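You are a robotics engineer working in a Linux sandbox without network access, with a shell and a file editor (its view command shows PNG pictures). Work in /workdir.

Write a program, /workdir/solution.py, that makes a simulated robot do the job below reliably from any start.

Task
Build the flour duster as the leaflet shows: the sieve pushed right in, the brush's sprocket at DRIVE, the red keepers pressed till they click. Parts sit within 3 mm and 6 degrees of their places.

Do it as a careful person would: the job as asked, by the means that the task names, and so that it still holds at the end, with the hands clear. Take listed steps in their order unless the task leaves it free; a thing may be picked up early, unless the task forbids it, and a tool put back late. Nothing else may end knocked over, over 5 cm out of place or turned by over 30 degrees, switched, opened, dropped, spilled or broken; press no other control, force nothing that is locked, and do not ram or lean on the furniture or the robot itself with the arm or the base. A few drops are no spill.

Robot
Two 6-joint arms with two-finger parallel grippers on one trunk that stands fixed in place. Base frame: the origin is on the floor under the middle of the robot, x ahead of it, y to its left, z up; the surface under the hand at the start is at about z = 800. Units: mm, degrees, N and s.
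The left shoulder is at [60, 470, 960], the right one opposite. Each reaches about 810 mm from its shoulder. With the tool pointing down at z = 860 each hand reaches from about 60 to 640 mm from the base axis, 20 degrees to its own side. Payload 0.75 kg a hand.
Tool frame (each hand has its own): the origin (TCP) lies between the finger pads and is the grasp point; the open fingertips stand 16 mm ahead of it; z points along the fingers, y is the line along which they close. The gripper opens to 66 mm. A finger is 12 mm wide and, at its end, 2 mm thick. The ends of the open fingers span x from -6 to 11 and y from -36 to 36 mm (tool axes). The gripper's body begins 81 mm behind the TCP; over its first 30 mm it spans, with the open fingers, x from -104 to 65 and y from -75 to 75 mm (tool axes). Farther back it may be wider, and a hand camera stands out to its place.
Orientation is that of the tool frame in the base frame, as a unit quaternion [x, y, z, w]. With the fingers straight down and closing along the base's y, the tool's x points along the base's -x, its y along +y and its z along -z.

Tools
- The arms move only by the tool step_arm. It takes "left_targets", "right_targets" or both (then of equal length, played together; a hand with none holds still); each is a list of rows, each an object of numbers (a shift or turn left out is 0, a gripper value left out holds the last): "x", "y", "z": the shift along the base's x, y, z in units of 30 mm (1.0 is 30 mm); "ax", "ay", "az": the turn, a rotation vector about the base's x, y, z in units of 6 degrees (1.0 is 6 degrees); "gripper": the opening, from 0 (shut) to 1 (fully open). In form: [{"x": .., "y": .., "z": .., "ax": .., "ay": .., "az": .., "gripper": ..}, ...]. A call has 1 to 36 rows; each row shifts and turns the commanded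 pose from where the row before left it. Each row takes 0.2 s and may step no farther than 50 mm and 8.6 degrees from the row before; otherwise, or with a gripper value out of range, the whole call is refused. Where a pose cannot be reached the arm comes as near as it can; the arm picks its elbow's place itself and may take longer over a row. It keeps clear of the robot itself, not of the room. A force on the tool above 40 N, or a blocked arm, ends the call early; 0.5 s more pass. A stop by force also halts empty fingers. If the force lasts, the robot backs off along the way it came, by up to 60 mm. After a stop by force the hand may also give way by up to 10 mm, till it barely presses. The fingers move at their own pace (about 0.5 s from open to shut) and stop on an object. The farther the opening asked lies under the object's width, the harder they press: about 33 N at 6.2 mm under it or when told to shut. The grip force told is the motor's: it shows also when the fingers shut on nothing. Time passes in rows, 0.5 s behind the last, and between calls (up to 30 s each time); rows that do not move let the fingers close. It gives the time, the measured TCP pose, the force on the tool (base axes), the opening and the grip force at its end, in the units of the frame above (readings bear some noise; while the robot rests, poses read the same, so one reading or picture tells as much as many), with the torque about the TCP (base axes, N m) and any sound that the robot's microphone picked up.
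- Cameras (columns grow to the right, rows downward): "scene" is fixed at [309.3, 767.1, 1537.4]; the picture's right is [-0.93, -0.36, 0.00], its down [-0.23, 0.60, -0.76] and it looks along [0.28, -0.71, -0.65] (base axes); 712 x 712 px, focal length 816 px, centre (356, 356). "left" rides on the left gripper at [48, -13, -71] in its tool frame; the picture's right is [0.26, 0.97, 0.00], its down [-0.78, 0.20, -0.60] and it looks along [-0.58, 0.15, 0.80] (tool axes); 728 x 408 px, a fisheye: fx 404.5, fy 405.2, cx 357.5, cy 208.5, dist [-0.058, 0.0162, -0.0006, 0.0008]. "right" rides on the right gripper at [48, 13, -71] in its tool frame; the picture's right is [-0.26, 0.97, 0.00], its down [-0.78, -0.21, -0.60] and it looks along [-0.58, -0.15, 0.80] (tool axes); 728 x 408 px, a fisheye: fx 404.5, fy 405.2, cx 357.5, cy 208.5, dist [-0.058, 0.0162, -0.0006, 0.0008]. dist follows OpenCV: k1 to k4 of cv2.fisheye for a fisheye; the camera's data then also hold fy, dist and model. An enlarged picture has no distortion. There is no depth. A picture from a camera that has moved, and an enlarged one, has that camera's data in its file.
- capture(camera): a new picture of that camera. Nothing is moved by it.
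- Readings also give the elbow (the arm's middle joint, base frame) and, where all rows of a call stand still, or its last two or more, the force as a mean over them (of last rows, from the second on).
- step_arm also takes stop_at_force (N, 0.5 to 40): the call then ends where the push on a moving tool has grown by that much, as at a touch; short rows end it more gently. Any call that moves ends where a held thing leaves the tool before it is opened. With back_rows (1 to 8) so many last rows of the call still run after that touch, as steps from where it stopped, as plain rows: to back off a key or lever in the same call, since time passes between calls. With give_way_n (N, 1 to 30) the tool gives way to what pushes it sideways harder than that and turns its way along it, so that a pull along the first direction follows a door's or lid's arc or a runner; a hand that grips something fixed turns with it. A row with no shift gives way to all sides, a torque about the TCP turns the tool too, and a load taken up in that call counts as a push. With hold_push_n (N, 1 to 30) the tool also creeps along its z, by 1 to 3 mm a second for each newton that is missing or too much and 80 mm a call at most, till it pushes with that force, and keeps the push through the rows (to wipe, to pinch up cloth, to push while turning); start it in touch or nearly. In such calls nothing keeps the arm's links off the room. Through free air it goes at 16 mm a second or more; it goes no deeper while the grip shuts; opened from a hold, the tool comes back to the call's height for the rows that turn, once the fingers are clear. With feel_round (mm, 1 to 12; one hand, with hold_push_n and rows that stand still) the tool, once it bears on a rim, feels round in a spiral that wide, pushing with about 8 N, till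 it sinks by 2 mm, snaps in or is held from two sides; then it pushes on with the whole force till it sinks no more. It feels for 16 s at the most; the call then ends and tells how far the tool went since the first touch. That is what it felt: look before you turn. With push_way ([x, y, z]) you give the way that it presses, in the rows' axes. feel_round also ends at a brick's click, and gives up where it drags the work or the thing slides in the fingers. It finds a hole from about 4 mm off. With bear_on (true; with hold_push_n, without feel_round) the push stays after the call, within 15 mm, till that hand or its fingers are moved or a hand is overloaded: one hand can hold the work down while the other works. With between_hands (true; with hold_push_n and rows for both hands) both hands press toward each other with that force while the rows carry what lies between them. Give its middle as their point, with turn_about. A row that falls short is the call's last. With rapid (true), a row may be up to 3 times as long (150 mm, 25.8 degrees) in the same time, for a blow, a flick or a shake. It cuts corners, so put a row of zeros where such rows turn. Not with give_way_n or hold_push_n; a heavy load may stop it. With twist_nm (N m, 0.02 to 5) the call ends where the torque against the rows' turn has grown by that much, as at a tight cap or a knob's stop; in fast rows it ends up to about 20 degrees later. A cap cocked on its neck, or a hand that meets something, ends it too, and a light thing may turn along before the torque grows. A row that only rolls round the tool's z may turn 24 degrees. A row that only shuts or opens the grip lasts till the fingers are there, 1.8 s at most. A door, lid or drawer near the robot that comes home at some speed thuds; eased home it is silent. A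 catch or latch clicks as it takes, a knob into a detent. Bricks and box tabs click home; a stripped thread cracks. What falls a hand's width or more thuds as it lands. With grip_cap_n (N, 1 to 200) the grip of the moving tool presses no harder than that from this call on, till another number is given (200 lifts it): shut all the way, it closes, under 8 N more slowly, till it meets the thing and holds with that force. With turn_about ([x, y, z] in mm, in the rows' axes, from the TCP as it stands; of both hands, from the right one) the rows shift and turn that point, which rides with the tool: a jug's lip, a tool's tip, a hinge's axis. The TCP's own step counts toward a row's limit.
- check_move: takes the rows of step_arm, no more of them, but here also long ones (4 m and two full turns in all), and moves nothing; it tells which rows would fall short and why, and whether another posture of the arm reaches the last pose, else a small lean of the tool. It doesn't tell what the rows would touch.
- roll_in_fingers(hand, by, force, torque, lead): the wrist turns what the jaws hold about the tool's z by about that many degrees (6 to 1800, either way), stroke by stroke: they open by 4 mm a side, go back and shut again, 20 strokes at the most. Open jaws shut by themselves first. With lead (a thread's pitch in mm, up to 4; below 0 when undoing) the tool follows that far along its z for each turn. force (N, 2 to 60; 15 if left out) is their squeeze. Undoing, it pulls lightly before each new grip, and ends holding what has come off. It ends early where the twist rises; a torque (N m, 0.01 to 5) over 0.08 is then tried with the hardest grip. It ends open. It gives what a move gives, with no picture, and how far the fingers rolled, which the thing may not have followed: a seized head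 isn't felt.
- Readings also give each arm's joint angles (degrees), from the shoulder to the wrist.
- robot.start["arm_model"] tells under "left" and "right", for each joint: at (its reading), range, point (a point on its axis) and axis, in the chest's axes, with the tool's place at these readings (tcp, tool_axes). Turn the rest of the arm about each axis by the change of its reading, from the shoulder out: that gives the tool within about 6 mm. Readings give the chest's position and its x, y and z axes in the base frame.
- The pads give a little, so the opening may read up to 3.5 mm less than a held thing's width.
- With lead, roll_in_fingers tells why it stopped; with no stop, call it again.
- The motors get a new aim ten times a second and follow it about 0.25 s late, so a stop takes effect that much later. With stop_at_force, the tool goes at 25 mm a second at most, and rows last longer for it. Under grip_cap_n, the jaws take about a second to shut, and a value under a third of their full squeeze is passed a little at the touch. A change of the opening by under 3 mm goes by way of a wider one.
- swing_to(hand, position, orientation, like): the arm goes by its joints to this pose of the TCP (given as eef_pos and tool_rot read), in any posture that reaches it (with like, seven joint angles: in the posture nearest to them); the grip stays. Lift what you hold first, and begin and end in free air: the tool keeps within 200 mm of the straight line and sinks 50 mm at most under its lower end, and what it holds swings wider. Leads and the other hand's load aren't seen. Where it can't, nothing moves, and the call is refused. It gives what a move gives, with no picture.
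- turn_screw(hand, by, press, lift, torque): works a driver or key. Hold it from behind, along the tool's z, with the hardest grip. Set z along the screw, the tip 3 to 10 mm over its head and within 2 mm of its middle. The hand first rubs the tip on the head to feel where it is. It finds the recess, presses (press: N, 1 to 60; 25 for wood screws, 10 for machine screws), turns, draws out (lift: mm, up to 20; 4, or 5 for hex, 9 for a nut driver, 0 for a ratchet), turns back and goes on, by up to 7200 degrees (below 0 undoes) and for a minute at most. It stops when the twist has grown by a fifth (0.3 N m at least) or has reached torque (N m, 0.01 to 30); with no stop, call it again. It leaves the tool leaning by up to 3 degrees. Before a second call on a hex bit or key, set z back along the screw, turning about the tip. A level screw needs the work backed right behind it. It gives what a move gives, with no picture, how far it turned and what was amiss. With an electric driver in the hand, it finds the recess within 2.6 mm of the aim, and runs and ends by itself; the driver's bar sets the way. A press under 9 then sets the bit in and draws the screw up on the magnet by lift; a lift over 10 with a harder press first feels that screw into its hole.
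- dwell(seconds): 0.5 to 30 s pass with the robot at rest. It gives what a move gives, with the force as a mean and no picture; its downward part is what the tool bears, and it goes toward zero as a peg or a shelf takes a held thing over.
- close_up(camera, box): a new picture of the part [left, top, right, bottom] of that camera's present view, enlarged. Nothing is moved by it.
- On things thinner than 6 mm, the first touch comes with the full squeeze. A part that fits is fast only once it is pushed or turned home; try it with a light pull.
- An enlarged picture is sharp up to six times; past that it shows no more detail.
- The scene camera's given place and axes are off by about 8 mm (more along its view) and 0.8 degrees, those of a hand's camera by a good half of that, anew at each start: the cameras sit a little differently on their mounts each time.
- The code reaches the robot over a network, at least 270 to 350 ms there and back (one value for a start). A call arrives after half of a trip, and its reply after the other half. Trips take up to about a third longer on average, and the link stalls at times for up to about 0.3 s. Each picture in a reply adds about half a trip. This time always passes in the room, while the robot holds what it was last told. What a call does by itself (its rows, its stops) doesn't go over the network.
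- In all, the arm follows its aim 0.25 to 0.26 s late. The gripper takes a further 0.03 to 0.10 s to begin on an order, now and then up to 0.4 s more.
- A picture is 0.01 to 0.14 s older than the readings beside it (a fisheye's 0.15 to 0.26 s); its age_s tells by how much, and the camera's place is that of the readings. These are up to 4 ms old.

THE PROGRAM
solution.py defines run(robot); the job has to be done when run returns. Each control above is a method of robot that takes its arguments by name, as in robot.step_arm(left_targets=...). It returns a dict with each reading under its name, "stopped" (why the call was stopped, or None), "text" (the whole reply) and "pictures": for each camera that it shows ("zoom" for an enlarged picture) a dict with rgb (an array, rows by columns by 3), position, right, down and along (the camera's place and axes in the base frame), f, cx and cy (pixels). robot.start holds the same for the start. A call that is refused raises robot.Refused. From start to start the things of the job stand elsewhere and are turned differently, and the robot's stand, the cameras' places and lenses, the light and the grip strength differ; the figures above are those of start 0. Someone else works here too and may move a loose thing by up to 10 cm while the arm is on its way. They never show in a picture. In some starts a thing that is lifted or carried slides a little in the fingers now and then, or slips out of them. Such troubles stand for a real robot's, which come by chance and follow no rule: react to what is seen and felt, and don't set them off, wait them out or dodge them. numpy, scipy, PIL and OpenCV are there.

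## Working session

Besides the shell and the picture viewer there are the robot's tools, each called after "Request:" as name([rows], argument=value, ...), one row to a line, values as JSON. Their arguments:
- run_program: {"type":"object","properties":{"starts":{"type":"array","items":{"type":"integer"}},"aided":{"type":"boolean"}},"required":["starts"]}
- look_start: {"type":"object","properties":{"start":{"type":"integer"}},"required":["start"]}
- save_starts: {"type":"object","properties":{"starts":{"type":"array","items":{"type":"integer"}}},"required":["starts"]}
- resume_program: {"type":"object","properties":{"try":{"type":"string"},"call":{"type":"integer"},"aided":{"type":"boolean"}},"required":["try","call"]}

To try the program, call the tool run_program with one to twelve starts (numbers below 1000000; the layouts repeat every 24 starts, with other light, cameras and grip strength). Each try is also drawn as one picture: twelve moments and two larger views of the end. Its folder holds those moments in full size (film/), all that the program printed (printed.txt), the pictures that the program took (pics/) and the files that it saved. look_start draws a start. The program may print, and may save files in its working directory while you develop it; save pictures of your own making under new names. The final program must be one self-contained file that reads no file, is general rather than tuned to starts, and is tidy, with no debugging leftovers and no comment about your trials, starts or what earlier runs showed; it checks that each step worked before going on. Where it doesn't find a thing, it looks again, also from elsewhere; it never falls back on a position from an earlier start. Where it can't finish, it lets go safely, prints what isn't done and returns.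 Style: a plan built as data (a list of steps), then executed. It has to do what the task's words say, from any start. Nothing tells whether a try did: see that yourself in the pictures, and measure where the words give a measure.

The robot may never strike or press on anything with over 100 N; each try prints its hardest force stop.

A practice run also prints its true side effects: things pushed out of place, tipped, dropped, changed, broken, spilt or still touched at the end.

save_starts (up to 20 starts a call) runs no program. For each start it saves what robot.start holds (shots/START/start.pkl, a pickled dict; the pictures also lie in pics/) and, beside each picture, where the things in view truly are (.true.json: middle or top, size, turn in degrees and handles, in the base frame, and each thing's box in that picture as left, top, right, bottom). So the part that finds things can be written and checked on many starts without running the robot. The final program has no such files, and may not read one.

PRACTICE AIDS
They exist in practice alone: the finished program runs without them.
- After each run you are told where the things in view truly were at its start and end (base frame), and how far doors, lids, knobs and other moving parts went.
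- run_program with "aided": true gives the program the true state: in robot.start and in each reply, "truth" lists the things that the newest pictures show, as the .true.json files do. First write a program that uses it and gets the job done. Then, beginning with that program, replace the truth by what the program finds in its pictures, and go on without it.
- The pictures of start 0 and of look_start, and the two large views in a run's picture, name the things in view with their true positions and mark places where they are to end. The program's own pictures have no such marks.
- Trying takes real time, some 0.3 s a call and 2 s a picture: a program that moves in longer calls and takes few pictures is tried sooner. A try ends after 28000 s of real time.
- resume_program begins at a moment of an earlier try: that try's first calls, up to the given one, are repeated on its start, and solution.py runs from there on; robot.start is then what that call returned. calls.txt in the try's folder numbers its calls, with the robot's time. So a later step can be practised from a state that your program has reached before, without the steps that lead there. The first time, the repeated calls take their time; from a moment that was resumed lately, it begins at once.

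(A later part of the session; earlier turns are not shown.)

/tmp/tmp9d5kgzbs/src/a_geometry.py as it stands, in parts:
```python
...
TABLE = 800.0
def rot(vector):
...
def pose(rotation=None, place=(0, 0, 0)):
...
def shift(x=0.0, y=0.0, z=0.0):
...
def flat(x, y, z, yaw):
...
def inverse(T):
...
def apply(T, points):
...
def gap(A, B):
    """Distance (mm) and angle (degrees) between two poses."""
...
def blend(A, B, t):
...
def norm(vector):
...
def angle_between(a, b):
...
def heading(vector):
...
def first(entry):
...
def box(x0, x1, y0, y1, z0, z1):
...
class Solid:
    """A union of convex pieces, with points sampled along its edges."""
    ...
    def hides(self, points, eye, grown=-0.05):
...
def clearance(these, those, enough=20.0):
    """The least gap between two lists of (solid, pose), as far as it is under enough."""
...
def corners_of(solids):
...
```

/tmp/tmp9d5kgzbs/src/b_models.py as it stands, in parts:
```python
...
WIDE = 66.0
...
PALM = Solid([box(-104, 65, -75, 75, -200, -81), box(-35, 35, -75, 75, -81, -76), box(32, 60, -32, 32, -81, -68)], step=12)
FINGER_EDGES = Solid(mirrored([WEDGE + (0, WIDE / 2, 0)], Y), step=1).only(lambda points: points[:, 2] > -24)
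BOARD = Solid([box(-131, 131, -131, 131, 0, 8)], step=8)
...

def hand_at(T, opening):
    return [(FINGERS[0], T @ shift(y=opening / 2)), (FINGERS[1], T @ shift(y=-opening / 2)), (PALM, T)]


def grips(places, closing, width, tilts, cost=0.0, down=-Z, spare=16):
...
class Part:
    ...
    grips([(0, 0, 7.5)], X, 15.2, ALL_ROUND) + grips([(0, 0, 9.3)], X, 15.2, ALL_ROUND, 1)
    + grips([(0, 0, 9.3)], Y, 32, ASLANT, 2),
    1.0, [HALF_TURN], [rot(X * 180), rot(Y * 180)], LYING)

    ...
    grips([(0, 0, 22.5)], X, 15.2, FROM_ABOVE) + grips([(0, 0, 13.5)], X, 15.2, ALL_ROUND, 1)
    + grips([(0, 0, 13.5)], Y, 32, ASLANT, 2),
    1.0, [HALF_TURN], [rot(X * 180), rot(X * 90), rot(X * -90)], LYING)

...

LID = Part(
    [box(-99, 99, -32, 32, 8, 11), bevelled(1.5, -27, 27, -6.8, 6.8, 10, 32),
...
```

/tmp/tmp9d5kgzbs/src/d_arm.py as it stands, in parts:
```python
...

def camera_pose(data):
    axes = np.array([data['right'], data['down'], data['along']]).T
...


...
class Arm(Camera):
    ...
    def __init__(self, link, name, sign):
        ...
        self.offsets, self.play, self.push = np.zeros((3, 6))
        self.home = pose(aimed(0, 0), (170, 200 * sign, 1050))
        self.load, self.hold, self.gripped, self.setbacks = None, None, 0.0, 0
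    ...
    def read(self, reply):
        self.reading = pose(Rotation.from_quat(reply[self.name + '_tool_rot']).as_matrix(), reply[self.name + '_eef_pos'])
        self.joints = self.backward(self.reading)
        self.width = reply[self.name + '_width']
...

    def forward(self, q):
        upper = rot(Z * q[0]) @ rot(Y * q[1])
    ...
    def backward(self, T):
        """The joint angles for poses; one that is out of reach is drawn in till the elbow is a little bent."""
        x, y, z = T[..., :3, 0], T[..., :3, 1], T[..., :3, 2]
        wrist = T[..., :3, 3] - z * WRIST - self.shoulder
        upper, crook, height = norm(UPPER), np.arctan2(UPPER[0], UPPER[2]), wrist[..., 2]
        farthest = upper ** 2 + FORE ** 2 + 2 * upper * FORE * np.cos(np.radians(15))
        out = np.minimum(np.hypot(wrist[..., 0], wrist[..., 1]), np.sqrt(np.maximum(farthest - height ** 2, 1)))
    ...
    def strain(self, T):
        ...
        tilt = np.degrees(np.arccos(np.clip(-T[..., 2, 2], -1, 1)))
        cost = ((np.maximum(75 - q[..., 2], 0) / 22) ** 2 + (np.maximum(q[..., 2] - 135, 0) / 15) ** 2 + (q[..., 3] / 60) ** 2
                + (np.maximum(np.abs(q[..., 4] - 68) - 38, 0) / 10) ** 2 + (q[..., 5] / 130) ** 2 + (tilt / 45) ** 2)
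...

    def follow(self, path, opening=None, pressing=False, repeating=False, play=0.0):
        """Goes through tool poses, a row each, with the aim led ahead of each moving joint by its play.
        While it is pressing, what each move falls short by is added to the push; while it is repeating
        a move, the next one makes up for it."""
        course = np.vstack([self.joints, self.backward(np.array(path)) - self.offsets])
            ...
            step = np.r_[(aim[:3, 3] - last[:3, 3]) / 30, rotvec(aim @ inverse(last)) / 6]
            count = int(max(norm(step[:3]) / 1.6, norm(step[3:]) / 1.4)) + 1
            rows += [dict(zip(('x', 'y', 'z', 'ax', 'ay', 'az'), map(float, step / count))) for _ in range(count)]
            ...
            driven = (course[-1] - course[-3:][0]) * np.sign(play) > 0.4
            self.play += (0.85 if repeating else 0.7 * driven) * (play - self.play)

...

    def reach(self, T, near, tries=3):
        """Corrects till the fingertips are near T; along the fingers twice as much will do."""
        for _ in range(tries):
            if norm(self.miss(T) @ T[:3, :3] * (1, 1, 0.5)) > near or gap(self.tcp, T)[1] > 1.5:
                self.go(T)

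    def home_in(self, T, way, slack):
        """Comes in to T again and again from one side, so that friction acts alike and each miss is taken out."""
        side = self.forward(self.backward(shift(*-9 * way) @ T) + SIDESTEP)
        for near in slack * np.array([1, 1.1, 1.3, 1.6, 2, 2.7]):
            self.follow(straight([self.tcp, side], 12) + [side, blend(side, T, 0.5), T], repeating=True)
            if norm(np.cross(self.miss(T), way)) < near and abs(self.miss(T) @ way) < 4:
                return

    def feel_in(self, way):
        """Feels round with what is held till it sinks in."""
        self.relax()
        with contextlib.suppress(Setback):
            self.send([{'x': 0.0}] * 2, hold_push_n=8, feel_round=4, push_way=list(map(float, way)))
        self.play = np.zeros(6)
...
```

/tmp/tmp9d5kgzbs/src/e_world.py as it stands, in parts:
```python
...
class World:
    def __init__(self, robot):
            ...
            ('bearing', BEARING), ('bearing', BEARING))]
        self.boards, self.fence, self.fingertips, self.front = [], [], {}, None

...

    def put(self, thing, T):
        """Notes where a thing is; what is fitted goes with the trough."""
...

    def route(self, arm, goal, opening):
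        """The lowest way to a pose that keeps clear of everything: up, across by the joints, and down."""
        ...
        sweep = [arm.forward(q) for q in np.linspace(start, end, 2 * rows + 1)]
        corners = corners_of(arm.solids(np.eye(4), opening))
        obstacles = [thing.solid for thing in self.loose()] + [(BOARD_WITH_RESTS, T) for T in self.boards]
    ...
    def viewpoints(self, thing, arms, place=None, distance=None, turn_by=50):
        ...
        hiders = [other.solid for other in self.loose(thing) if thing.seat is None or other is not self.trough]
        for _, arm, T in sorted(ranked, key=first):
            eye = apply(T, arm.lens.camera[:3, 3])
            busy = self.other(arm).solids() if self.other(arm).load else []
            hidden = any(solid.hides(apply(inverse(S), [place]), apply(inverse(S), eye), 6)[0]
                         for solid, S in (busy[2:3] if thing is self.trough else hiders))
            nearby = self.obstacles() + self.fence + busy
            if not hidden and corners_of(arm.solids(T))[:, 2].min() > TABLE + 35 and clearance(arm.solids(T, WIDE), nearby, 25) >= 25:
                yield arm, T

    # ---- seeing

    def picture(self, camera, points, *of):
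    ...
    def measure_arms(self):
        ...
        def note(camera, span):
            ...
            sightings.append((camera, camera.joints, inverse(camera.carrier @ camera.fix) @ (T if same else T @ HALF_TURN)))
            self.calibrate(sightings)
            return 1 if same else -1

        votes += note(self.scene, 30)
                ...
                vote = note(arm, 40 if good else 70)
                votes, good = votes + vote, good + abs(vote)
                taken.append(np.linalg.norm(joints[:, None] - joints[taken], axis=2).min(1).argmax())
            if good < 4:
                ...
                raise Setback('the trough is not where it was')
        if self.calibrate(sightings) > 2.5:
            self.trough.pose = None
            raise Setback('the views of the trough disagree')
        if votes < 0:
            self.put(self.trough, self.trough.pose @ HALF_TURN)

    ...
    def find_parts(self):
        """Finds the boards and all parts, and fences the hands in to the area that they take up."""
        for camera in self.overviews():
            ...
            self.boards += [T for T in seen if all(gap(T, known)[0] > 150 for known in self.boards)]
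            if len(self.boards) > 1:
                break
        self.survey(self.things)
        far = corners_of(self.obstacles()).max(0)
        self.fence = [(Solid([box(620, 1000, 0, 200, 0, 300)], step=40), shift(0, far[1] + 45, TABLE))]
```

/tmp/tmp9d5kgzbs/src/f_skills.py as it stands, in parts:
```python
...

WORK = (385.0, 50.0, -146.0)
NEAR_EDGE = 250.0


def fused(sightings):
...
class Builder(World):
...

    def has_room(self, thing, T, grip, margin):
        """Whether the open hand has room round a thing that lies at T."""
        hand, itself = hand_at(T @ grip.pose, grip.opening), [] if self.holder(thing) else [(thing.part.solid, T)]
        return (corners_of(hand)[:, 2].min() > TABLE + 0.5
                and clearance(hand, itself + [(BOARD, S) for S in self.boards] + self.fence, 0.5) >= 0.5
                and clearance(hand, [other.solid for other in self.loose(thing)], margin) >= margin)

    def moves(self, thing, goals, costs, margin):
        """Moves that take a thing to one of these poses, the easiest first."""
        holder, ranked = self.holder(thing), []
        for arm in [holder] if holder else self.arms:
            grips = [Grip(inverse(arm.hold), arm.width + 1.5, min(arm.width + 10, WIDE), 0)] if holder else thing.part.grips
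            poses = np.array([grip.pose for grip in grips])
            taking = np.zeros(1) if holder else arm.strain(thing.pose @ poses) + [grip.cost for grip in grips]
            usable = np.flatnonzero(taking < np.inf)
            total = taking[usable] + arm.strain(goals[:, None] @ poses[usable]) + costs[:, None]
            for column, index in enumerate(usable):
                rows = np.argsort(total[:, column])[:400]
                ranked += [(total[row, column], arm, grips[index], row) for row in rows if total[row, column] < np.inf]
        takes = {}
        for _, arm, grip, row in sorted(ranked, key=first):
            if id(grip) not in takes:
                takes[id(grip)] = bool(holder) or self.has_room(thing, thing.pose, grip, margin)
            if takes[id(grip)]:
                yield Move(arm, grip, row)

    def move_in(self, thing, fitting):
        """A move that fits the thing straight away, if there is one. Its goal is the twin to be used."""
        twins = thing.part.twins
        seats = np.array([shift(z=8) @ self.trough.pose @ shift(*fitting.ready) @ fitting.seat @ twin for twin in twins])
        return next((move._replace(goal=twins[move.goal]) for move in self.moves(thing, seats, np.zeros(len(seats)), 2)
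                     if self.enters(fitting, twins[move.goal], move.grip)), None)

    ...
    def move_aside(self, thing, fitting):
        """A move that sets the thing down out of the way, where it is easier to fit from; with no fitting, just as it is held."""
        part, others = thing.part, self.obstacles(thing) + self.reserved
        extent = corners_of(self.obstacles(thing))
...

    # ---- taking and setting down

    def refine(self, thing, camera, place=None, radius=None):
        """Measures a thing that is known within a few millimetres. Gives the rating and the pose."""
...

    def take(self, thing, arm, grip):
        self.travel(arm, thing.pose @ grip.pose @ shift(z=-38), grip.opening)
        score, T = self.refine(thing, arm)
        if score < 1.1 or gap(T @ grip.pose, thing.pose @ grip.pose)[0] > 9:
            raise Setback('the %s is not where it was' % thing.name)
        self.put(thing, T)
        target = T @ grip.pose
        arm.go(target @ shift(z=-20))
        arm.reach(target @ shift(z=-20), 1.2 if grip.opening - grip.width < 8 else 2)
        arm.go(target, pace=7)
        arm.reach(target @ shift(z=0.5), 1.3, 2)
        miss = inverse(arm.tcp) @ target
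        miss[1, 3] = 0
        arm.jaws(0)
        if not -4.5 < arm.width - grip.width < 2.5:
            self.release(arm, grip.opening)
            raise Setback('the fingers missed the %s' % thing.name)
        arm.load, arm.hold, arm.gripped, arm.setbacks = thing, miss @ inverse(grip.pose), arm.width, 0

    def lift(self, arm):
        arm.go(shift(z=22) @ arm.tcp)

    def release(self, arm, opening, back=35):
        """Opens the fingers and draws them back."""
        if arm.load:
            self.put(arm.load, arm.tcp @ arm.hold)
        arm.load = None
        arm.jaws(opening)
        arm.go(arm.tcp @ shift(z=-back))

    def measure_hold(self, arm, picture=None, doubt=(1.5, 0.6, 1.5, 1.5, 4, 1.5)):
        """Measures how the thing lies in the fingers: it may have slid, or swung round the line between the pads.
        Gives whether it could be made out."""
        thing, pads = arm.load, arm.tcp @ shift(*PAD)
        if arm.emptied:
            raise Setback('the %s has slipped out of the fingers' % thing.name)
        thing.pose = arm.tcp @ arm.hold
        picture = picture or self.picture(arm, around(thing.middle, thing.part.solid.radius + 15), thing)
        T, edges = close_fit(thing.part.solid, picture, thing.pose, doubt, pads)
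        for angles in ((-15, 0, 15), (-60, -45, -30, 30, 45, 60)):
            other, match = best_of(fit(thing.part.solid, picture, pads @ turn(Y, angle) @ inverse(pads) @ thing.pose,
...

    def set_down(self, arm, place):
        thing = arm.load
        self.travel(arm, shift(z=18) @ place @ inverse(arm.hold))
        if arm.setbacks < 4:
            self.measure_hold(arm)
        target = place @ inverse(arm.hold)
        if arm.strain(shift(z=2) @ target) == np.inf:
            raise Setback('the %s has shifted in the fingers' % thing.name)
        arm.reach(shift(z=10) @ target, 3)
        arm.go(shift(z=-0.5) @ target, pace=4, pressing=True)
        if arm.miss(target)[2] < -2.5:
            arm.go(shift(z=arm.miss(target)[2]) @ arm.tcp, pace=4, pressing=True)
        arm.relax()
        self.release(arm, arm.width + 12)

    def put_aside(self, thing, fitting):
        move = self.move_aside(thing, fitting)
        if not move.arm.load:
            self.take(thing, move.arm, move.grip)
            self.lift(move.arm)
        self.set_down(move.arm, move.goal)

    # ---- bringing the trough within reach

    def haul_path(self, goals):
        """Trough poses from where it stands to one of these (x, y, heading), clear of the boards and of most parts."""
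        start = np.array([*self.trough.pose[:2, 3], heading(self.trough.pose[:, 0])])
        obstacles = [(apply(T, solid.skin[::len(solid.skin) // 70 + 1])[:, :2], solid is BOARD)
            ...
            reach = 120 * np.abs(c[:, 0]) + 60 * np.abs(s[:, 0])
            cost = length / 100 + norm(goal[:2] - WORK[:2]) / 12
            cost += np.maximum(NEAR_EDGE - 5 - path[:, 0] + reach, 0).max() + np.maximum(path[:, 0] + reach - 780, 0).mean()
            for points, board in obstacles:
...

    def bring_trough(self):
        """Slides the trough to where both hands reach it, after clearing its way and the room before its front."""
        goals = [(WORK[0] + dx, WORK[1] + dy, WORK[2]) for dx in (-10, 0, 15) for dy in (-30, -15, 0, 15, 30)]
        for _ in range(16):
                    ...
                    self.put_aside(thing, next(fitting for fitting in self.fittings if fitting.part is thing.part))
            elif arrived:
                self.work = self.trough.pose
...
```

```bash
cd /workdir; awk '/== step 8/,/== step 9/' runs/025_start19/trace.txt | cut -c1-170 | grep -v "ray" | head -24; python dev/mv.py 025_start19 229 248 | cut -c1-170; python mont.py v/a.png 3 560 runs/025_start19/fits/23[4-9]*.jpg runs/025_start19/fits/24[0-5]*.jpg
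```

```text
[223 499s] == step 8 lay the brush in
[226 509s] spot brush right 1.44 (533.6 -348.7 32.7 y-99.4 t0.3) err [ 4.8  0.4 -0.4] y1 tilt 11 1.0s
[226 509s] take brush right w41 pad [0. 0. 0.] tilt 23 q [  5.  31.  90.  27.  55. -90.]
[228 514s] refine brush right 1.85 (532.9 -351.0 33.9 y-99.6 t0.3) err [ 4.  -1.9  0.9] y0 tilt 11 0.2s
[231 519s]   reach 1 [-0.3 -0.6 -0.7] (1.3, 2)
[232 521s]   took w 39.6
[233 522s] insert brush q [ 62.  44.  62. -12.  54.  31.]
[236 535s] trough by left 0.46 moved [ 1.2 -1.6  1.   0.2  0.1  0.1] (378.3 53.6 0.8 y-143.9 t0.2) err [3.1 0.6 0.8] y0 tilt 0
[236 535s] hold brush False 0.21 w39.6 moved [-0.  0. -0. -0. -0.  0.] err [-34.9  26.3  11.4] y4 tilt 8
[236 535s] PRINT lay the brush in: the brush cannot be made out in the fingers
[238 540s] insert brush q [ 62.  44.  62. -12.  54.  32.]
[242 555s] PRINT lay the brush in: the trough is not where it was
[246 561s] spot trough left 1.72 (398.6 32.8 0.6 y-149.8 t0.3) err [2.4 0.7 0.6] y0 tilt 0 1.4s
[246 561s] move_aside 0.4s
[246 561s] set_down brush (408.3 -101.7 20.6 y-135.0 t0.0) q [ 47.  27. 101.  -2.  29.   3.]
[249 574s] hold brush True 0.53 w39.6 moved [ 3.1 -0.3  5.9 -0.1  3.2 -1.2] err [ 2.5 -0.7  0.6] y0 tilt 12
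[250 577s]   reach 1 [-1.4  2.  -3.2] (3,)
[251 578s]   push lag [ 0.1  0.6 -2.7] F [1.0, 0.9, 0.5] w 39.6
[256 585s] spot brush right 1.94 (410.2 -99.6 19.3 y-135.4 t0.5) err [ 4.6  1.9 -1.7] y1 tilt 11 1.5s
[256 585s] take brush right w41 pad [0. 0. 0.] tilt 23 q [ 47.  28. 100.  -2.  29.   4.]
[258 589s] refine brush right 1.93 (407.9 -102.3 21.7 y-135.5 t0.3) err [ 2.3 -0.8  0.7] y1 tilt 11 0.2s
[261 594s]   took w 39.3
[262 596s] insert brush q [ 60.  43.  64. -14.  54.  36.]
[265 605s] trough by left 0.52 moved [-1.2 -0.2  0.7 -0.   0.1  0. ] (399.1 32.8 0.7 y-149.8 t0.1) err [3.1 0.8 0.7] y0 tilt 0
229 r 2 [ -1.    4.8 -14.6  -1.1  -1.   -0.4] [525.2, -358.0, 860.1] F [1.7, 0.6, 3.4] M [0.1, 0.19, 0.08] w 60.9 
230 r 4 [  0.2   6.9 -19.9   0.2  -0.1  -0. ] [524.0, -354.7, 839.2] F [2.4, -0.6, 2.7] M [-0.04, 0.21, 0.13] w 60.9 
231 r 2 [ 5.9  3.9  9.5  0.6 -1.3  0.4] [525.7, -351.4, 840.9] F [-6.7, -0.8, 0.1] M [-0.14, -0.25, -0.07] w 60.9 
232 r 1 [0 0 0 0 0 0] [525.9, -351.2, 841.1] F [-2.4, 0.7, -0.4] M [-0.07, 0.03, 0.06] w 39.6 
233 r 3 [ 1.8 -1.8 29.1 -0.2 -0.9 -0.1] [524.2, -352.5, 858.1] F [0.6, 0.5, -7.0] M [0.07, -0.22, -0.15] w 39.6 
234 r 23 [-153.2  400.9   52.    -4.3   -7.5  -45.3] [375.8, 51.4, 924.6] F [0.3, 1.0, 1.7] M [-0.17, 0.21, -0.09] w 39.6 
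235 l 28 [ 319.8  -49.1  -67.1  -55.4    0.4 -161.8] [492.4, 145.1, 990.5] F [-11.9, 4.9, -2.0] M [0.08, -0.06, 0.04] w 66.1 
237 l 1 [0. 0. 0. 0. 0. 0.] [492.6, 144.8, 989.7] F [3.9, -2.3, 2.2] M [0.14, 0.1, -0.08] w 66.1 
238 r 1 [0. 0. 0. 0. 0. 0.] [412.9, 26.2, 921.3] F [5.1, -4.0, 1.5] M [-0.12, -0.04, -0.15] w 39.6 
239 l 27 [-319.9   53.1   62.8   55.5    0.4  161.6] [174.3, 199.1, 1055.0] F [3.2, -7.2, 3.0] M [0.17, 0.14, -0.02] w 66.1 
240 r 7 [-41.7  24.6  -7.9   2.6   1.2   4.9] [328.6, 79.1, 914.8] F [1.3, 9.2, 4.2] M [-0.33, 0.29, -0.18] w 39.6 
241 l 28 [ 299.2  -41.5  -64.2  -60.     1.3 -161.5] [472.1, 158.7, 989.5] F [-12.6, 4.9, -2.9] M [0.05, -0.16, 0.1] w 66.1 
243 l 1 [0. 0. 0. 0. 0. 0.] [472.2, 158.7, 989.6] F [-9.0, 3.4, -1.9] M [-0.02, -0.11, 0.12] w 66.1 
244 r 1 [0. 0. 0. 0. 0. 0.] [334.7, 74.4, 910.9] F [0.6, -1.2, -1.6] M [0.09, 0.07, 0.0] w 39.6 
245 l 7 [-32.3  38.9 -18.8  -2.3  -3.5  25.6] [440.0, 197.0, 963.4] F [10.0, -4.4, -0.1] M [0.15, 0.14, -0.12] w 66.1 
247 l 27 [-266.5    1.6   83.5   46.1   19.3  139.9] [174.5, 195.9, 1055.6] F [3.4, -6.8, 2.7] M [-0.18, 0.0, -0.01] w 66.1 
248 r 17 [  65.4 -180.2  -77.8   -0.6    1.2    5.6] [401.5, -105.7, 840.6] F [-0.8, -1.9, 2.9] M [-0.01, -0.09, -0.02] w 39.6 [ WARN:0@0.023] global loadsave.cpp:275 findDecoder imread_('runs/025_start19/fits/24[0-5]*.jpg'): can't open/read file: check file path/integrity
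Traceback (most recent call last):
  File "/workdir/mont.py", line 12, in <module>
    mont(sys.argv[4:],sys.argv[1],int(sys.argv[2]),int(sys.argv[3]) or None)
    ~~~~^^^^^^^^^^^^^^^^^^^^^^^^^^^^^^^^^^^^^^^^^^^^^^^^^^^^^^^^^^^^^^^^^^^^
  File "/workdir/mont.py", line 4, in mont
    if size: ims=[cv2.resize(i,(size,int(i.shape[0]*size/i.shape[1])),interpolation=cv2.INTER_AREA) for i in ims]
                                         ^^^^^^^
AttributeError: 'NoneType' object has no attribute 'shape'
```

View /workdir/v/a.png

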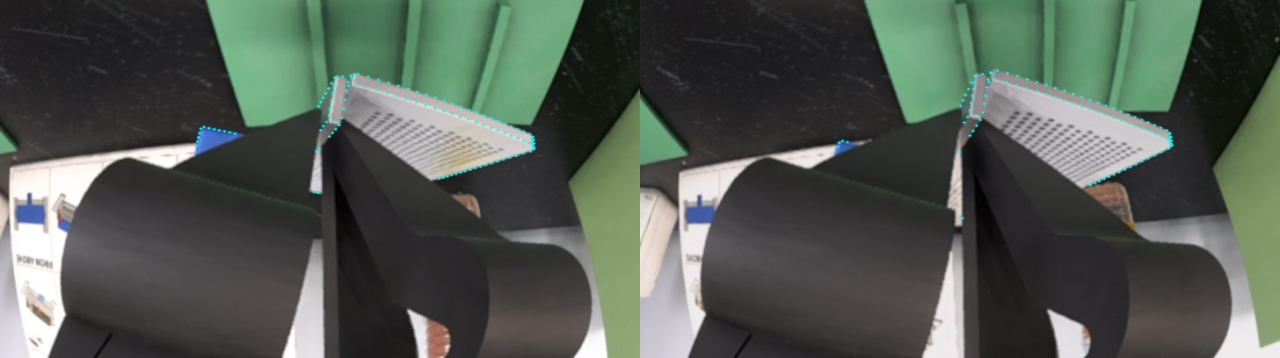

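```bash
cd /workdir; cat > /tmp/c.py <<'E'
import sys;sys.path.insert(0,'/workdir/dev');sys.path.insert(0,'/workdir/src')
from mv import moves
from d_arm import *
import glob
np.set_printoptions(precision=2,suppress=True,linewidth=200)
for run in sorted(glob.glob('/workdir/runs/02[45]_*')):
    run=run.split('/')[-1];last=None
    for n,name,k,r in moves(run):
        if name!='step_arm': continue
        Ts={h:pose(Rotation.from_quat(r[h+'_tool_rot']).as_matrix(),r[h+'_eef_pos']) for h in('left','right')}
        still='right' if 'left_targets' in k else 'left'
        if last and gap(last[still],Ts[still])[0]>3:
            print(run,n,still,'moved',Ts[still][:3,3]-last[still][:3,3],'F',r[still+'_contact_force'],'|L',Ts['left'][:3,3],Ts['left'][:3,2],'R',Ts['right'][:3,3],Ts['right'][:3,2])
        last=Ts
for n,name,k,r in moves('025_start19'):
    if n in (234,235): print(r['text'])
E
python /tmp/c.py; ls runs/025_start19/film; python mont.py v/a.png 2 800 runs/025_start19/fits/236_hold_brush.jpg runs/025_start19/film/07*
```

```text
025_start0 73 right moved [-0.9 -0.3 -3.8] F [-0.4, -0.4, 0.8] |L [ 173.9  202.7 1060.6] [ 0.04  0.03 -1.  ] R [ 568.5 -176.9 1015.4] [ 0.07  0.24 -0.97]
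025_start1 151 right moved [ 4.1 -3.3 -1.6] F [-0.8, -3.0, -3.5] |L [371.  135.  987.5] [-0.12 -0.02 -0.99] R [371.7  58.3 937.9] [ 0.43  0.17 -0.89]
025_start1 159 left moved [-8.  -7.3 -1.4] F [-3.6, 3.9, -0.3] |L [363.4 127.5 985.4] [-0.13 -0.01 -0.99] R [364.4  61.3 918.2] [ 0.44  0.18 -0.88]
025_start1 163 left moved [-3.2 -3.4  0.2] F [-4.0, 1.4, 1.0] |L [359.3 123.2 985.5] [-0.13 -0.01 -0.99] R [352.1  55.7 923.3] [ 0.44  0.17 -0.88]
025_start1 179 left moved [ 1.9  2.6 -0.1] F [-0.8, 3.3, -1.3] |L [356.6 124.2 989. ] [-0.12 -0.01 -0.99] R [331.1  44.9 931.3] [ 0.42  0.15 -0.9 ]
025_start19 39 right moved [-0.4  0.5  3.2] F [0.9, 0.7, -0.1] |L [ 332.7  199.8 1043.6] [ 0.04  0.05 -1.  ] R [ 172.9 -203.4 1057.3] [ 0.03 -0.05 -1.  ]
025_start19 235 right moved [ 37.4 -25.5  -3.7] F [5.9, -5.2, 1.8] |L [492.4 145.1 990.5] [-0.35 -0.38 -0.85] R [413.2  25.9 920.9] [ 0.36  0.11 -0.93]
025_start19 241 right moved [ 6.  -4.5 -3.4] F [-0.9, -0.7, -1.1] |L [472.1 158.7 989.5] [-0.36 -0.37 -0.85] R [334.6  74.6 911.4] [ 0.3   0.22 -0.93]
025_start5 37 right moved [-0.5  0.   3.1] F [-0.1, 1.5, 0.5] |L [ 338.   194.4 1046.6] [ 0.06  0.01 -1.  ] R [ 179.8 -196.8 1058.1] [ 0.09 -0.03 -1.  ]
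time_s: 528.1
left_eef_pos: [175.4, 194.8, 1061.5]
left_tool_rot: [0.042, 0.998, 0.009, 0.045]
left_contact_force: [0.3, -3.6, 0.5]
left_torque: [-0.03, -0.06, -0.06]
left_width: 20.2
left_grasp_force: 0.1
left_joint angles: [70.7, -12.2, 0.0, 103.2, -5.2, 88.1, 65.9]
left_elbow: [57.1, 476.5, 1266.5]
right_eef_pos: [375.8, 51.4, 924.6]
right_tool_rot: [-0.331, 0.925, 0.013, 0.186]
right_contact_force: [0.3, 1.0, 1.7]
right_torque: [-0.17, 0.21, -0.09]
right_width: 39.6
right_grasp_force: 32.7
right_joint angles: [63.2, 44.3, 0.0, 50.1, -14.5, 69.3, 26.9]
right_elbow: [172.6, -243.9, 1131.1]
right joints allow a turn about the tool's z of: [140.0, -200.0]
chest position: [0.0, 0.1, 960.2]
chest axes: [[1.0, 0.0, 0.0], [0.0, 1.0, 0.0], [0.0, 0.0, 1.0]]
stops so far: 1, the hardest at 40 N
time_s: 534.6
left_eef_pos: [492.4, 145.1, 990.5]
left_tool_rot: [0.962, 0.035, -0.19, 0.193]
left_contact_force: [-11.9, 4.9, -2.0]
left_torque: [0.08, -0.06, 0.04]
left_width: 66.1
left_grasp_force: 0.1
left_joint angles: [26.2, 48.6, 0.0, 32.4, 31.4, 106.1, -142.5]
left_elbow: [295.2, 355.2, 1113.8]
right_eef_pos: [413.2, 25.9, 920.9]
right_tool_rot: [-0.297, 0.936, -0.003, 0.191]
right_contact_force: [5.9, -5.2, 1.8]
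right_torque: [-0.08, -0.02, -0.17]
right_width: 39.6
right_grasp_force: 33.4
right_joint angles: [59.3, 44.5, 0.0, 50.4, -15.6, 69.3, 27.5]
right_elbow: [190.2, -252.9, 1132.6]
left joints allow a turn about the tool's z of: [30.0, -310.0]
chest position: [0.1, 0.0, 960.2]
chest axes: [[1.0, 0.0, -0.0001], [0.0, 1.0, 0.0002], [0.0001, -0.0002, 1.0]]
stops so far: 1, the hardest at 40 N
00_0s.png
01_22s.png
02_69s.png
03_93s.png
04_141s.png
05_180s.png
06_258s.png
07_323s.png
08_459s.png
09_577s.png
10_762s.png
11_813s.png
```

View /workdir/v/a.png

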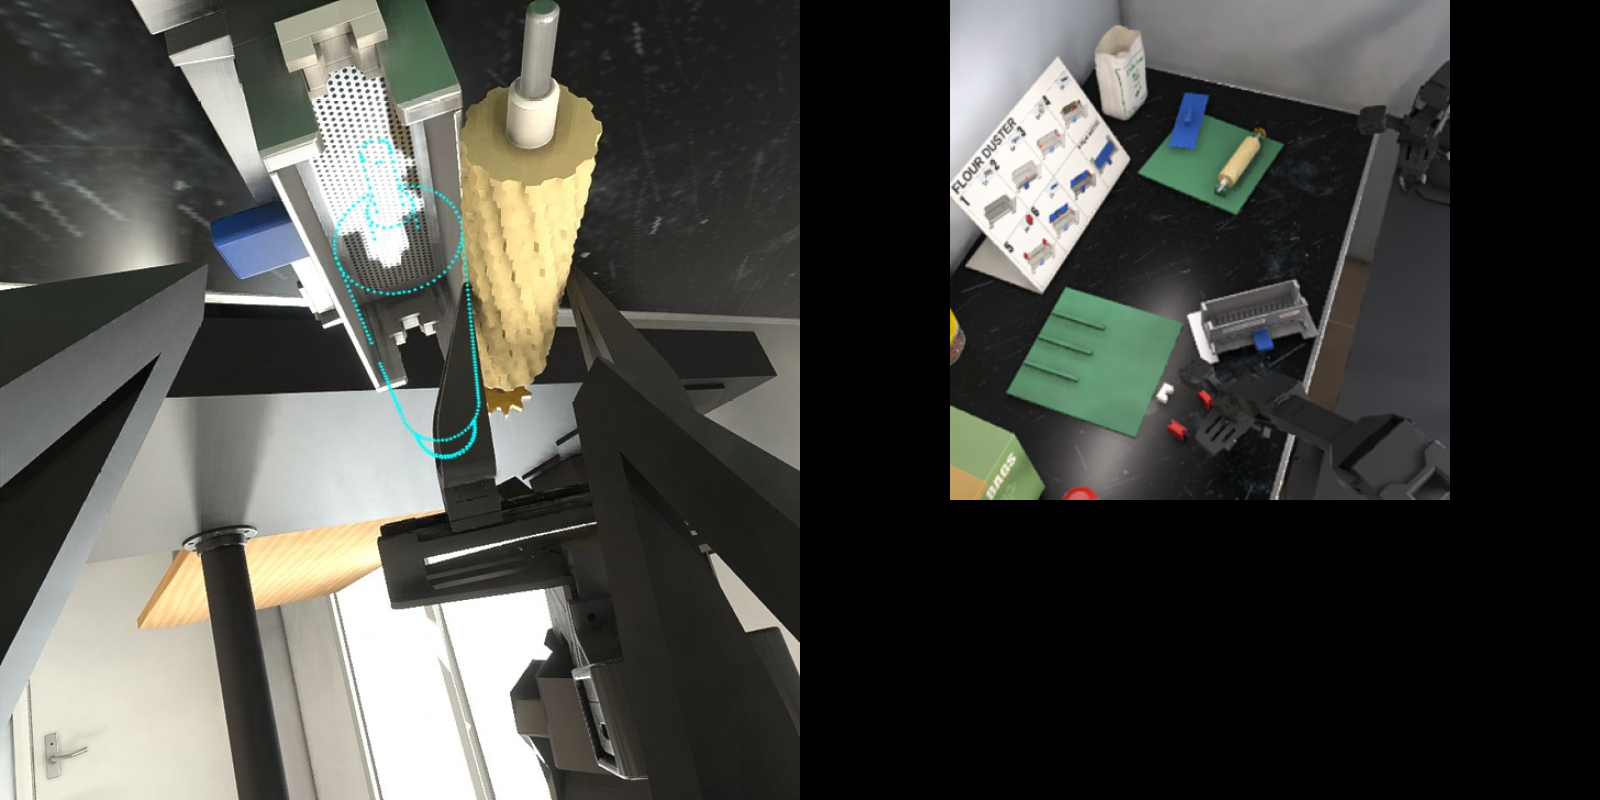

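```bash
cd /workdir; cat > /tmp/e.py <<'E'
import sys;sys.path.insert(0,'/workdir/dev')
from ed import *
f='src/d_arm.py'
sub(f,"(170, 200 * sign, 1050)","(150, 260 * sign, 1060)")
sub(f,"self.joints = self.backward(self.reading)","self.joints = self.backward(self.reading, 0)")
between(f,"    def forward(self, q):","        x, y, z = T[..., :3, 0]",'''    def bulk(self, T, opening=None):
        """The hand, what it holds and the forearm, with the tool at T."""
        q = self.backward(T)
        forearm = pose(rot(Z * q[0]) @ rot(Y * (q[1] + q[2])), apply(T, -Z * WRIST))
        return self.solids(T, opening) + [(FOREARM, forearm)]

    def forward(self, q):
        upper = rot(Z * q[0]) @ rot(Y * q[1])
        fore = upper @ rot(Y * q[2])
        R = fore @ rot(Z * q[3]) @ rot(Y * q[4]) @ rot(Z * q[5])
        return pose(R, self.shoulder + upper @ UPPER + fore[:, 2] * FORE + R[:, 2] * WRIST)

    def backward(self, T, least_bend=21):
        """The joint angles for poses; one that is out of reach is drawn in till the elbow is a little bent."""
''')
sub(f,"np.cos(np.radians(15))","np.cos(np.radians(least_bend))")
between(f,"        cost = ((np.maximum(75","    def follow(",'''        cost = sum((np.maximum(beyond, 0) / scale) ** 2 for beyond, scale in (
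            (75 - q[..., 2], 22), (46 - q[..., 2], 5), (q[..., 2] - 135, 15), (np.abs(q[..., 3]), 60),
            (np.abs(q[..., 4] - 68) - 38, 10), (np.abs(q[..., 5]), 130), (tilt, 45)))
        return np.where(((q > LOWEST) & (q < HIGHEST)).all(-1) & (sunk(T) < 0.1), cost, np.inf)

    def send(self, rows, **options):
        for start in range(0, len(rows), 36):
            self.read(self.link.call('step_arm', **{self.name + '_targets': rows[start:start + 36]}, **options))
            trouble = self.reply['stopped'] or next((self.reply[key] for key in self.reply if 'out of reach' in key), None)
            if trouble:
                self.play, self.push = np.zeros((2, 6))
                raise Setback('the %s arm did not get there: %s' % (self.name, trouble))

''')
sub(f,"pressing=False, repeating=False, play=0.0","pressing=False, learning=None, play=0.0")
sub(f,"""        While it is pressing, what each move falls short by is added to the push; while it is repeating
        a move, the next one makes up for it.\"\"\"""","""        While it is pressing, what each move falls short by is added to the push; else the next move makes
        up for a share of it, which is learning if that is given. A stretched arm goes slowly.\"\"\"""")
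sub(f,"count = int(max(norm(step[:3]) / 1.6, norm(step[3:]) / 1.4)) + 1",
 "haste = np.abs(target - before)[:3].max() * 7 / (min(before[2], target[2], 100) - 18).clip(8)\n            count = int(max(norm(step[:3]) / 1.6, norm(step[3:]) / 1.4, haste)) + 1")
sub(f,"(0.85 if repeating else 0.7 * driven)","(learning or 0.7 * driven)")
between(f,"    def reach(self","    def feel_in",'''    def reach(self, T, near, tries=3):
        """Corrects till the fingertips are near T or bear on something; along the fingers twice as much will do."""
        for _ in range(tries):
            bearing = -T[:3, 2] @ self.reply[self.name + '_contact_force'] > 16 and self.miss(T) @ T[:3, 2] > 0
            if not bearing and (norm(self.miss(T) @ T[:3, :3] * (1, 1, 0.5)) > near or gap(self.tcp, T)[1] > 1.5):
                self.go(T)

    def home_in(self, T, way, axes, slack):
        """Comes in to T again and again from one side, so that friction acts alike and the miss is taken out,
        till that is within slack along these axes. Gives whether it got there."""
        side = self.forward(self.backward(shift(*-9 * way) @ T) + SIDESTEP)
        for count in range(14):
            path = straight([self.tcp, side], 12) + [side, blend(side, T, 0.5), T]
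            self.follow(path, learning=0.25 + 0.6 / (1 + count))
            if (np.abs(self.miss(T) @ axes) < np.array(slack) * (1 + 0.06 * count)).all():
                return True
        return False

''')
sub(f,'''def camera_pose(data):''','''def sunk(T):
    """How far a hand at T must rise to stand clear of the table."""
    return np.maximum(TABLE + 0.6 - (T[..., 2, :3] @ HAND_CORNERS.T).min(-1) - T[..., 2, 3], 0)


def camera_pose(data):''')
f='src/b_models.py'
sub(f,"FINGER_EDGES =","FOREARM = Solid([box(-50, 50, -50, 50, -300, 50)], step=15)\nFINGER_EDGES =")
sub(f,"""    + grips([(0, 0, 9.3)], Y, 32, ASLANT, 2),
""","""    + grips([(0, 0, 9.3)], Y, 32, ASLANT, 2) + grips([(-7, 0, 9.3), (7, 0, 9.3)], Y, 32, ASLANT, 7)
    + grips([(0, 0, 15)], X, 15.2, FROM_ABOVE, 7) + grips([(0, 0, 15)], Y, 32, FROM_ABOVE, 7),
""")
sub(f,"""    + grips([(0, 0, 13.5)], Y, 32, ASLANT, 2),
""","""    + grips([(0, 0, 13.5)], Y, 32, ASLANT, 2) + grips([(-7, 0, 13.5), (7, 0, 13.5)], Y, 32, ASLANT, 7)
    + grips([(0, 0, 19)], Y, 32, FROM_ABOVE, 7),
""")
sub(f,"LID = Part(","SPROCKET_GRIPS = grips([(109.3, 0, 1)], Y, 34, FROM_ABOVE, spare=14)\n\nLID = Part(")
f='src/e_world.py'
between(f,"    def route(self","        corners = corners_of",'''    def sweep(self, arm, goal, opening):
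        """Tool poses on the way to a goal by the joints, swung out as far as it takes to pass the other arm."""
        start, end, other = arm.joints + arm.offsets, arm.backward(goal), self.other(arm)
        distance, angle = gap(arm.tcp, goal)
        ranked = []
        for swing in (0, 8, 16, 26, 38):
            rows = int(max(distance / 33, angle / 7, np.abs(end - start).max() / 8) + swing / 2) + 1
            course = np.linspace(start, end, 2 * rows + 1)
            course[:, 0] += arm.sign * swing * np.minimum(4 * (0.5 - np.abs(np.linspace(-0.5, 0.5, len(course)))), 1)
            poses = [arm.forward(q) for q in course]
            nearby = other.bulk(other.tcp) + self.fence * bool(swing)
            crowding = np.mean([22 - max(clearance(arm.bulk(T, opening), nearby, 22), 0) for T in poses])
            ranked.append((crowding + swing / 100, poses))
            if crowding == 0 or distance < 60 and angle < 20:
                break
        return min(ranked, key=first)[1]

    def route(self, arm, goal, opening):
        """The lowest way to a pose that keeps clear of everything: up, across and down."""
        sweep = self.sweep(arm, goal, opening)
''')
between(f,"        for _, arm, T in sorted(ranked, key=first):\n            eye","    # ---- seeing",'''        for _, arm, T in sorted(ranked, key=first):
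            eye, other = apply(T, arm.lens.camera[:3, 3]), self.other(arm)
            busy = other.bulk(other.tcp if other.load else other.home)
            hidden = any(solid.hides(apply(inverse(S), [place]), apply(inverse(S), eye), 6)[0]
                         for solid, S in (busy[2:3] if thing is self.trough else hiders))
            if (not hidden and corners_of(arm.solids(T))[:, 2].min() > TABLE + 35
                    and clearance(arm.solids(T, WIDE), self.obstacles() + self.fence, 25) >= 25
                    and clearance(arm.bulk(T, WIDE), busy, 35) >= 35):
                yield arm, T

''')
sub(f,"""        far = corners_of(self.obstacles()).max(0)
        self.fence = [(Solid([box(620, 1000, 0, 200, 0, 300)], step=40), shift(0, far[1] + 45, TABLE))]
""","""        left_board = max((T[:3, 3] for T in self.boards), key=lambda place: place[1])
        self.fence, self.near_edge = [(STORES, shift(*left_board))], left_board[0] - 400
""")
sub(f,'''"""Finds the boards and all parts, and fences the hands in to the area that they take up."""''','''"""Finds the boards and all parts. The table's edge and the stores on it go by the left board."""''')
sub(f,"""            if len(self.boards) > 1:
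                break
""","""            if len(self.boards) > 1:
                break
        else:
            raise Setback('the boards are nowhere to be seen')
""")
sub(f,"self.boards, self.fence, self.fingertips, self.front = [], [], {}, None","self.boards, self.fence, self.fingertips, self.front, self.near_edge = [], [], {}, None, None")
sub(f,"""                votes, good = votes + vote, good + abs(vote)
""","""                votes, good = votes + vote, good + abs(vote)
""")
sub(f,"""            self.calibrate(sightings)
            return 1 if same else -1
""","""            if self.calibrate(sightings) > 2.5:
                self.trough.pose = None
                raise Setback('the views of the trough disagree')
            return 1 if same else -1
""")
sub(f,"""        if self.calibrate(sightings) > 2.5:
            self.trough.pose = None
            raise Setback('the views of the trough disagree')
        if votes < 0:""","""        if votes < 0:""")
sub('src/b_models.py',"\n\n\ndef hand_at","\nSTORES = Solid([box(-30, 300, 228, 500, 0, 260), box(-135, -30, 250, 340, 0, 75)], step=30)\n\n\ndef hand_at")
E
python /tmp/e.py; grep -h "calib" runs/025_start*/trace.txt | awk '{print $4}' | sort -n | awk '{a[NR]=$1} END{for(i=NR-30;i<=NR;i++) printf "%s ",a[i]}'; python - <<'E'
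import pickle,numpy as np
L=pickle.load(open('/workdir/dev/layouts.pkl','rb'))
for i,l in enumerate(L):
    print(i,[(t['centre'][:2],t['yaw']) for t in l if 'board' in t['name']],len(l))
E
```

```text
0.69 0.71 0.71 0.73 0.73 0.73 0.74 0.77 0.77 0.77 0.79 0.85 0.86 0.86 1.10 1.22 1.22 3.09 3.09 3.39 3.39 3.45 3.45 6.34 6.95 10.41 11.35 11.98 11.98 13.67 14.74 0 [([640.0, 270.0], -90.0)] 9
1 [([640.0, 320.0], -90.0)] 9
2 [([626.0, -306.0], -95.0)] 9
3 [([632.0, 354.0], -87.0)] 9
4 [] 12
5 [] 10
6 [([604.0, -232.0], -98.0)] 9
7 [] 8
8 [([584.0, -305.0], -76.0)] 13
9 [] 8
10 [([588.0, -217.0], -82.0), ([622.0, 361.0], -84.0)] 10
11 [([630.0, 331.0], -84.0)] 9
12 [([640.0, 320.0], -90.0)] 11
13 [([640.0, 320.0], -90.0)] 9
14 [] 8
15 [([585.0, -368.0], -87.0)] 9
16 [([690.0, 379.0], -91.0)] 9
17 [] 8
18 [([611.0, -272.0], -96.0)] 9
19 [([640.0, 220.0], -90.0), ([602.0, -363.0], -100.0)] 12
20 [([640.0, 320.0], -90.0), ([604.0, -250.0], -81.0)] 12
21 [([637.0, -283.0], -87.0)] 9
22 [] 8
23 [] 8
```

```bash
cd /workdir; cat > /tmp/e.py <<'E'
import sys;sys.path.insert(0,'/workdir/dev')
from ed import *
f='src/e_world.py'
between(f,"        left_board = max(",None,'''        board = max(self.boards, key=lambda T: T[1, 3])
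        self.room = flat(*board[:3, 3], (heading(board[:, 0]) + 45) % 90 - 45)
        self.fence = [(STORES, self.room)]
''')
sub(f,"self.front, self.near_edge =","self.front, self.room =")
sub(f,"    def put(self, thing, T):",'''    def inset(self, points):
        """How far points lie in from the table's near edge."""
        return (points[..., :2] - self.room[:2, 3]) @ self.room[:2, 0] + 400

    def put(self, thing, T):''')
f='src/f_skills.py'
sub(f,"WORK = (385.0, 50.0, -146.0)\nNEAR_EDGE = 250.0\n","WORK = (385.0, 50.0, -146.0)\nOUTLINE = Solid([box(-120, 120, -60, 60, 0, 88)], step=10)\nFOREGROUND = Solid([box(-90, 90, -165, 0, 0, 88)], step=10)\n")
between(f,"    def has_room(","    def move_in(",'''    def has_room(self, thing, T, grip, margin):
        """Whether the open hand has room round a thing that lies at T."""
        hand, itself = hand_at(T @ grip.pose, grip.opening), [] if self.holder(thing) else [(thing.part.solid, T)]
        return (corners_of(hand)[:, 2].min() > TABLE + 0.5
                and clearance(hand, itself + [(BOARD, S) for S in self.boards] + self.fence, 0.5) >= 0.5
                and clearance(hand, [other.solid for other in self.loose(thing)], margin) >= margin)

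    def moves(self, thing, goals, costs, margin, grips=None):
        """Moves that take a thing to one of these poses, the easiest first."""
        holder, ranked, grips = self.holder(thing), [], grips or thing.part.grips
        if holder:
            grips = [Grip(inverse(holder.hold), holder.width + 1.5, min(holder.width + 10, WIDE), 0)]
        poses = np.array([grip.pose for grip in grips])
        for arm in [holder] if holder else self.arms:
            taking = np.zeros(1) if holder else arm.strain(thing.pose @ poses) + [grip.cost for grip in grips]
            usable = (index for index in np.argsort(taking) if taking[index] < np.inf
                      and (holder or self.has_room(thing, thing.pose, grips[index], margin)))
            for index in itertools.islice(usable, 60):
                total = taking[index] + arm.strain(goals @ poses[index]) + costs
                ranked += [(total[row], Move(arm, grips[index], row)) for row in np.argsort(total)[:400] if total[row] < np.inf]
        return [move for _, move in sorted(ranked, key=first)]

    def askew(self, thing):
        """Grips that meet a small part at an angle; it turns between the pads."""
        return [Grip(pose(R, apply(grip.pose, PAD) - R @ apply(grip.pose, PAD)) @ grip.pose, grip.width, grip.opening + 4, grip.cost)
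                for R in (rot(thing.pose[2, :3] * angle) for angle in (-24, -12, 12, 24))
                for grip in thing.part.grips if thing.part in (BEARING, KEEPER)]

    def within_reach(self, thing):
        return bool(self.moves(thing, thing.pose[None], np.zeros(1), 5))

''')
between(f,"        part, others = thing.part, self.obstacles(thing) + self.reserved","    # ---- taking and",'''        part, others, holder = thing.part, self.obstacles(thing) + self.reserved + self.fence, self.holder(thing)
        probe = Solid([box(-20, 20, -20, 20, 0, 20)], step=10)
        spots = [np.array([x, y, TABLE]) for x in range(265, 640, 35) for y in range(-420, 520, 35)
                 if clearance([(probe, shift(x, y, TABLE))], others, 25) >= 25]
        rests = part.rests if thing.pose[2, 2] < 0.6 else part.rests[:1]
        rotations = turns(rests, 15, 180 if len(part.twins) > len(rests) else 360)
        if fitting is None:
            rotations = turns([thing.pose[:3, :3]], 30)
        lying = [pose(R, (*-(R @ part.solid.middle)[:2], -(part.solid.corners @ R[2]).min())) for R in rotations]
        places = np.array([shift(*spot) @ T for spot in spots for T in lying])
        places = places[self.inset(part.solid.corners @ places[:, :3, :3].swapaxes(1, 2) + places[:, None, :3, 3]).min(1) > 30]
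        costs = np.linalg.norm(places[:, :3, 3] - thing.pose[:3, 3], axis=1) / 150 + 3 * (np.abs(places[:, 2, 1]) > 0.9)
        if fitting:
            costs += self.onward(part, places, fitting)
        if holder:
            raised = np.minimum(sunk(places @ inverse(holder.hold)), 8)
            places[:, 2, 3], costs = places[:, 2, 3] + raised, costs + 3 * raised
        free = {}
        for margin, grips in ((5, None), (5, self.askew(thing)), (0.5, part.grips + self.askew(thing))):
            for move in self.moves(thing, places, costs, margin, grips):
                if move.goal not in free:
                    free[move.goal] = clearance([(part.solid, places[move.goal])], others, 28) >= 28
                if free[move.goal] and self.has_room(thing, places[move.goal], move.grip, 8):
                    return move._replace(goal=places[move.goal])
        if fitting and holder:
            return self.move_aside(thing, None)
        raise Setback('no hand can take the %s' % thing.name)

''')
between(f,"    def refine(","    def lift(",'''    def take(self, thing, arm, grip):
        """Has a last look at a thing from just before the fingers, and grips it."""
        self.travel(arm, thing.pose @ grip.pose @ shift(z=-38), grip.opening)
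        part = thing.part
        picture = self.picture(arm, around(thing.middle, part.solid.radius + 10), thing)
        T, edges = free_fit(part.solid, picture, thing.pose, (2.5, 3, 4, 4) if part.solid.radius < 50 else (3, 3, 1.5, 1.5), 3)
        if rating(part, picture, T, edges) < 1.1 and edges < 0.45 or gap(part.tidy(T) @ grip.pose, thing.pose @ grip.pose)[0] > 9:
            raise Setback('the %s is not where it was' % thing.name)
        self.put(thing, part.tidy(T))
        self.close_on(thing, arm, grip)

    def close_on(self, thing, arm, grip):
        """Goes in with the open fingers, unless they land on something, and shuts them."""
        target = thing.pose @ grip.pose
        before = target @ shift(z=-20)
        for _ in range(3):
            if grip.opening - grip.width < 8:
                arm.home_in(before, target[:3, 2], target[:3, :3], (3, 0.7, 6))
            else:
                arm.go(before)
                arm.reach(before, 2)
            arm.go(target, pace=7, pressing=True)
            if arm.miss(target) @ target[:3, 2] < 9:
                break
        else:
            arm.go(before @ shift(z=-15))
            raise Setback('the fingers do not get round the %s' % thing.name)
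        arm.push = np.zeros(6)
        arm.reach(target @ shift(z=0.5), 1.3, 2)
        miss = inverse(arm.tcp) @ target
        miss[1, 3] = 0
        arm.jaws(0)
        axes = np.vstack([grip.pose[:3, :3], -grip.pose[:3, :3]])
        square = axes[axes[:, 1].argmax()] if thing.part in (BEARING, KEEPER) else Y
        if not -4.5 < arm.width - grip.width < 2.5 + angle_between(square, Y) / 4:
            self.release(arm, grip.opening)
            raise Setback('the fingers missed the %s' % thing.name)
        turned = pose(rot(np.degrees(np.cross(square, Y)) * (arm.width < grip.width + 0.5)))
        arm.hold = miss @ shift(*PAD) @ turned @ shift(*-PAD) @ inverse(grip.pose)
        arm.load, arm.gripped, arm.setbacks = thing, arm.width, 0

''')
between(f,"    def set_down(","    # ---- bringing",'''    def set_down(self, arm, place):
        thing = arm.load
        self.travel(arm, shift(z=18) @ place @ inverse(arm.hold))
        if arm.setbacks < 4:
            self.measure_hold(arm)
        target = place @ inverse(arm.hold)
        if sunk(target) > 4 or arm.strain(shift(z=sunk(target)) @ target) == np.inf:
            raise Setback('the %s has shifted in the fingers' % thing.name)
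        target = shift(z=sunk(target)) @ target
        arm.reach(shift(z=10) @ target, 3)
        arm.go(shift(z=-0.5) @ target, pace=4, pressing=True)
        if arm.miss(target)[2] < -2.5:
            arm.go(shift(z=arm.miss(target)[2]) @ arm.tcp, pace=4, pressing=True)
        arm.relax()
        self.release(arm, arm.width + 12)

    def put_aside(self, thing, fitting):
        arm, grip, place = self.move_aside(thing, fitting)
        if not arm.load:
            self.take(thing, arm, grip)
            self.lift(arm)
            if gap(arm.hold, inverse(grip.pose))[1] > 8:
                thing.pose = arm.tcp @ arm.hold
                place = self.move_aside(thing, fitting).goal
        self.set_down(arm, place)

''')
sub(f,"norm(goal[:2] - WORK[:2]) / 12","norm(goal[:2] - goals[0][:2]) / 12")
sub(f,"np.maximum(NEAR_EDGE - 5 - path[:, 0] + reach, 0).max() + np.maximum(path[:, 0] + reach - 780, 0).mean()",
 "np.maximum(reach - 10 - self.inset(path), 0).max() + np.maximum(self.inset(path) + reach - 540, 0).mean()")
between(f,"        goals = [(WORK[0] + dx","            elif arrived:",'''        middle = np.array(WORK) + X * max(128 - self.inset(np.array(WORK)), 0)
        goals = [middle + (dx, dy, 0) for dx in (0, -10, 15) for dy in (0, -30, -15, 15, 30)]
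        for _ in range(16):
            path = self.haul_path(goals)
            self.work, goals = path[-1], [np.r_[path[-1][:2, 3], WORK[2]]]
            arrived = gap(self.trough.pose, self.work)[0] < 12 and gap(self.trough.pose, self.work)[1] < 5
            self.reserved = [(OUTLINE, T) for T in path[::-2]] + [(FOREGROUND, self.work)]
            held = [arm.load for arm in self.arms if arm.load]
            in_way = [thing for thing in self.loose(self.trough) if thing.seat is None and self.in_way(thing)]
            if held or in_way:
                thing = (held or sorted(in_way, key=lambda thing: thing.pose[0, 3]))[0]
                if not held:
                    self.examine(thing)
                if held or self.in_way(thing):
                    self.put_aside(thing, next(fitting for fitting in self.fittings if fitting.part is thing.part))
''')
sub(f,"    def bring_trough(self):",'''    def in_way(self, thing):
        """Whether a part lies in the trough's way, or would be shut off from the hands by it."""
        if clearance([thing.solid], self.reserved, 12) < 12:
            return True
        if thing.part not in (BEARING, KEEPER):
            return False
        now = self.trough.pose
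        self.put(self.trough, self.work)
        shut_off = not self.within_reach(thing)
        self.put(self.trough, now)
        return shut_off and self.within_reach(thing)

    def bring_trough(self):''')
E
python /tmp/e.py; sed -n '/def enter(/,/def clicked/p' src/f_skills.py | head -5
```

```text
    def enter(self, arm, fitting, twin, camera):
        """Puts the part's tip into its place; if it bears on the rim, it feels its way in."""
        thing, way = arm.load, -self.trough.pose[:3, :3] @ fitting.out
        ready = self.tool_at(arm, fitting, twin, fitting.ready)
```

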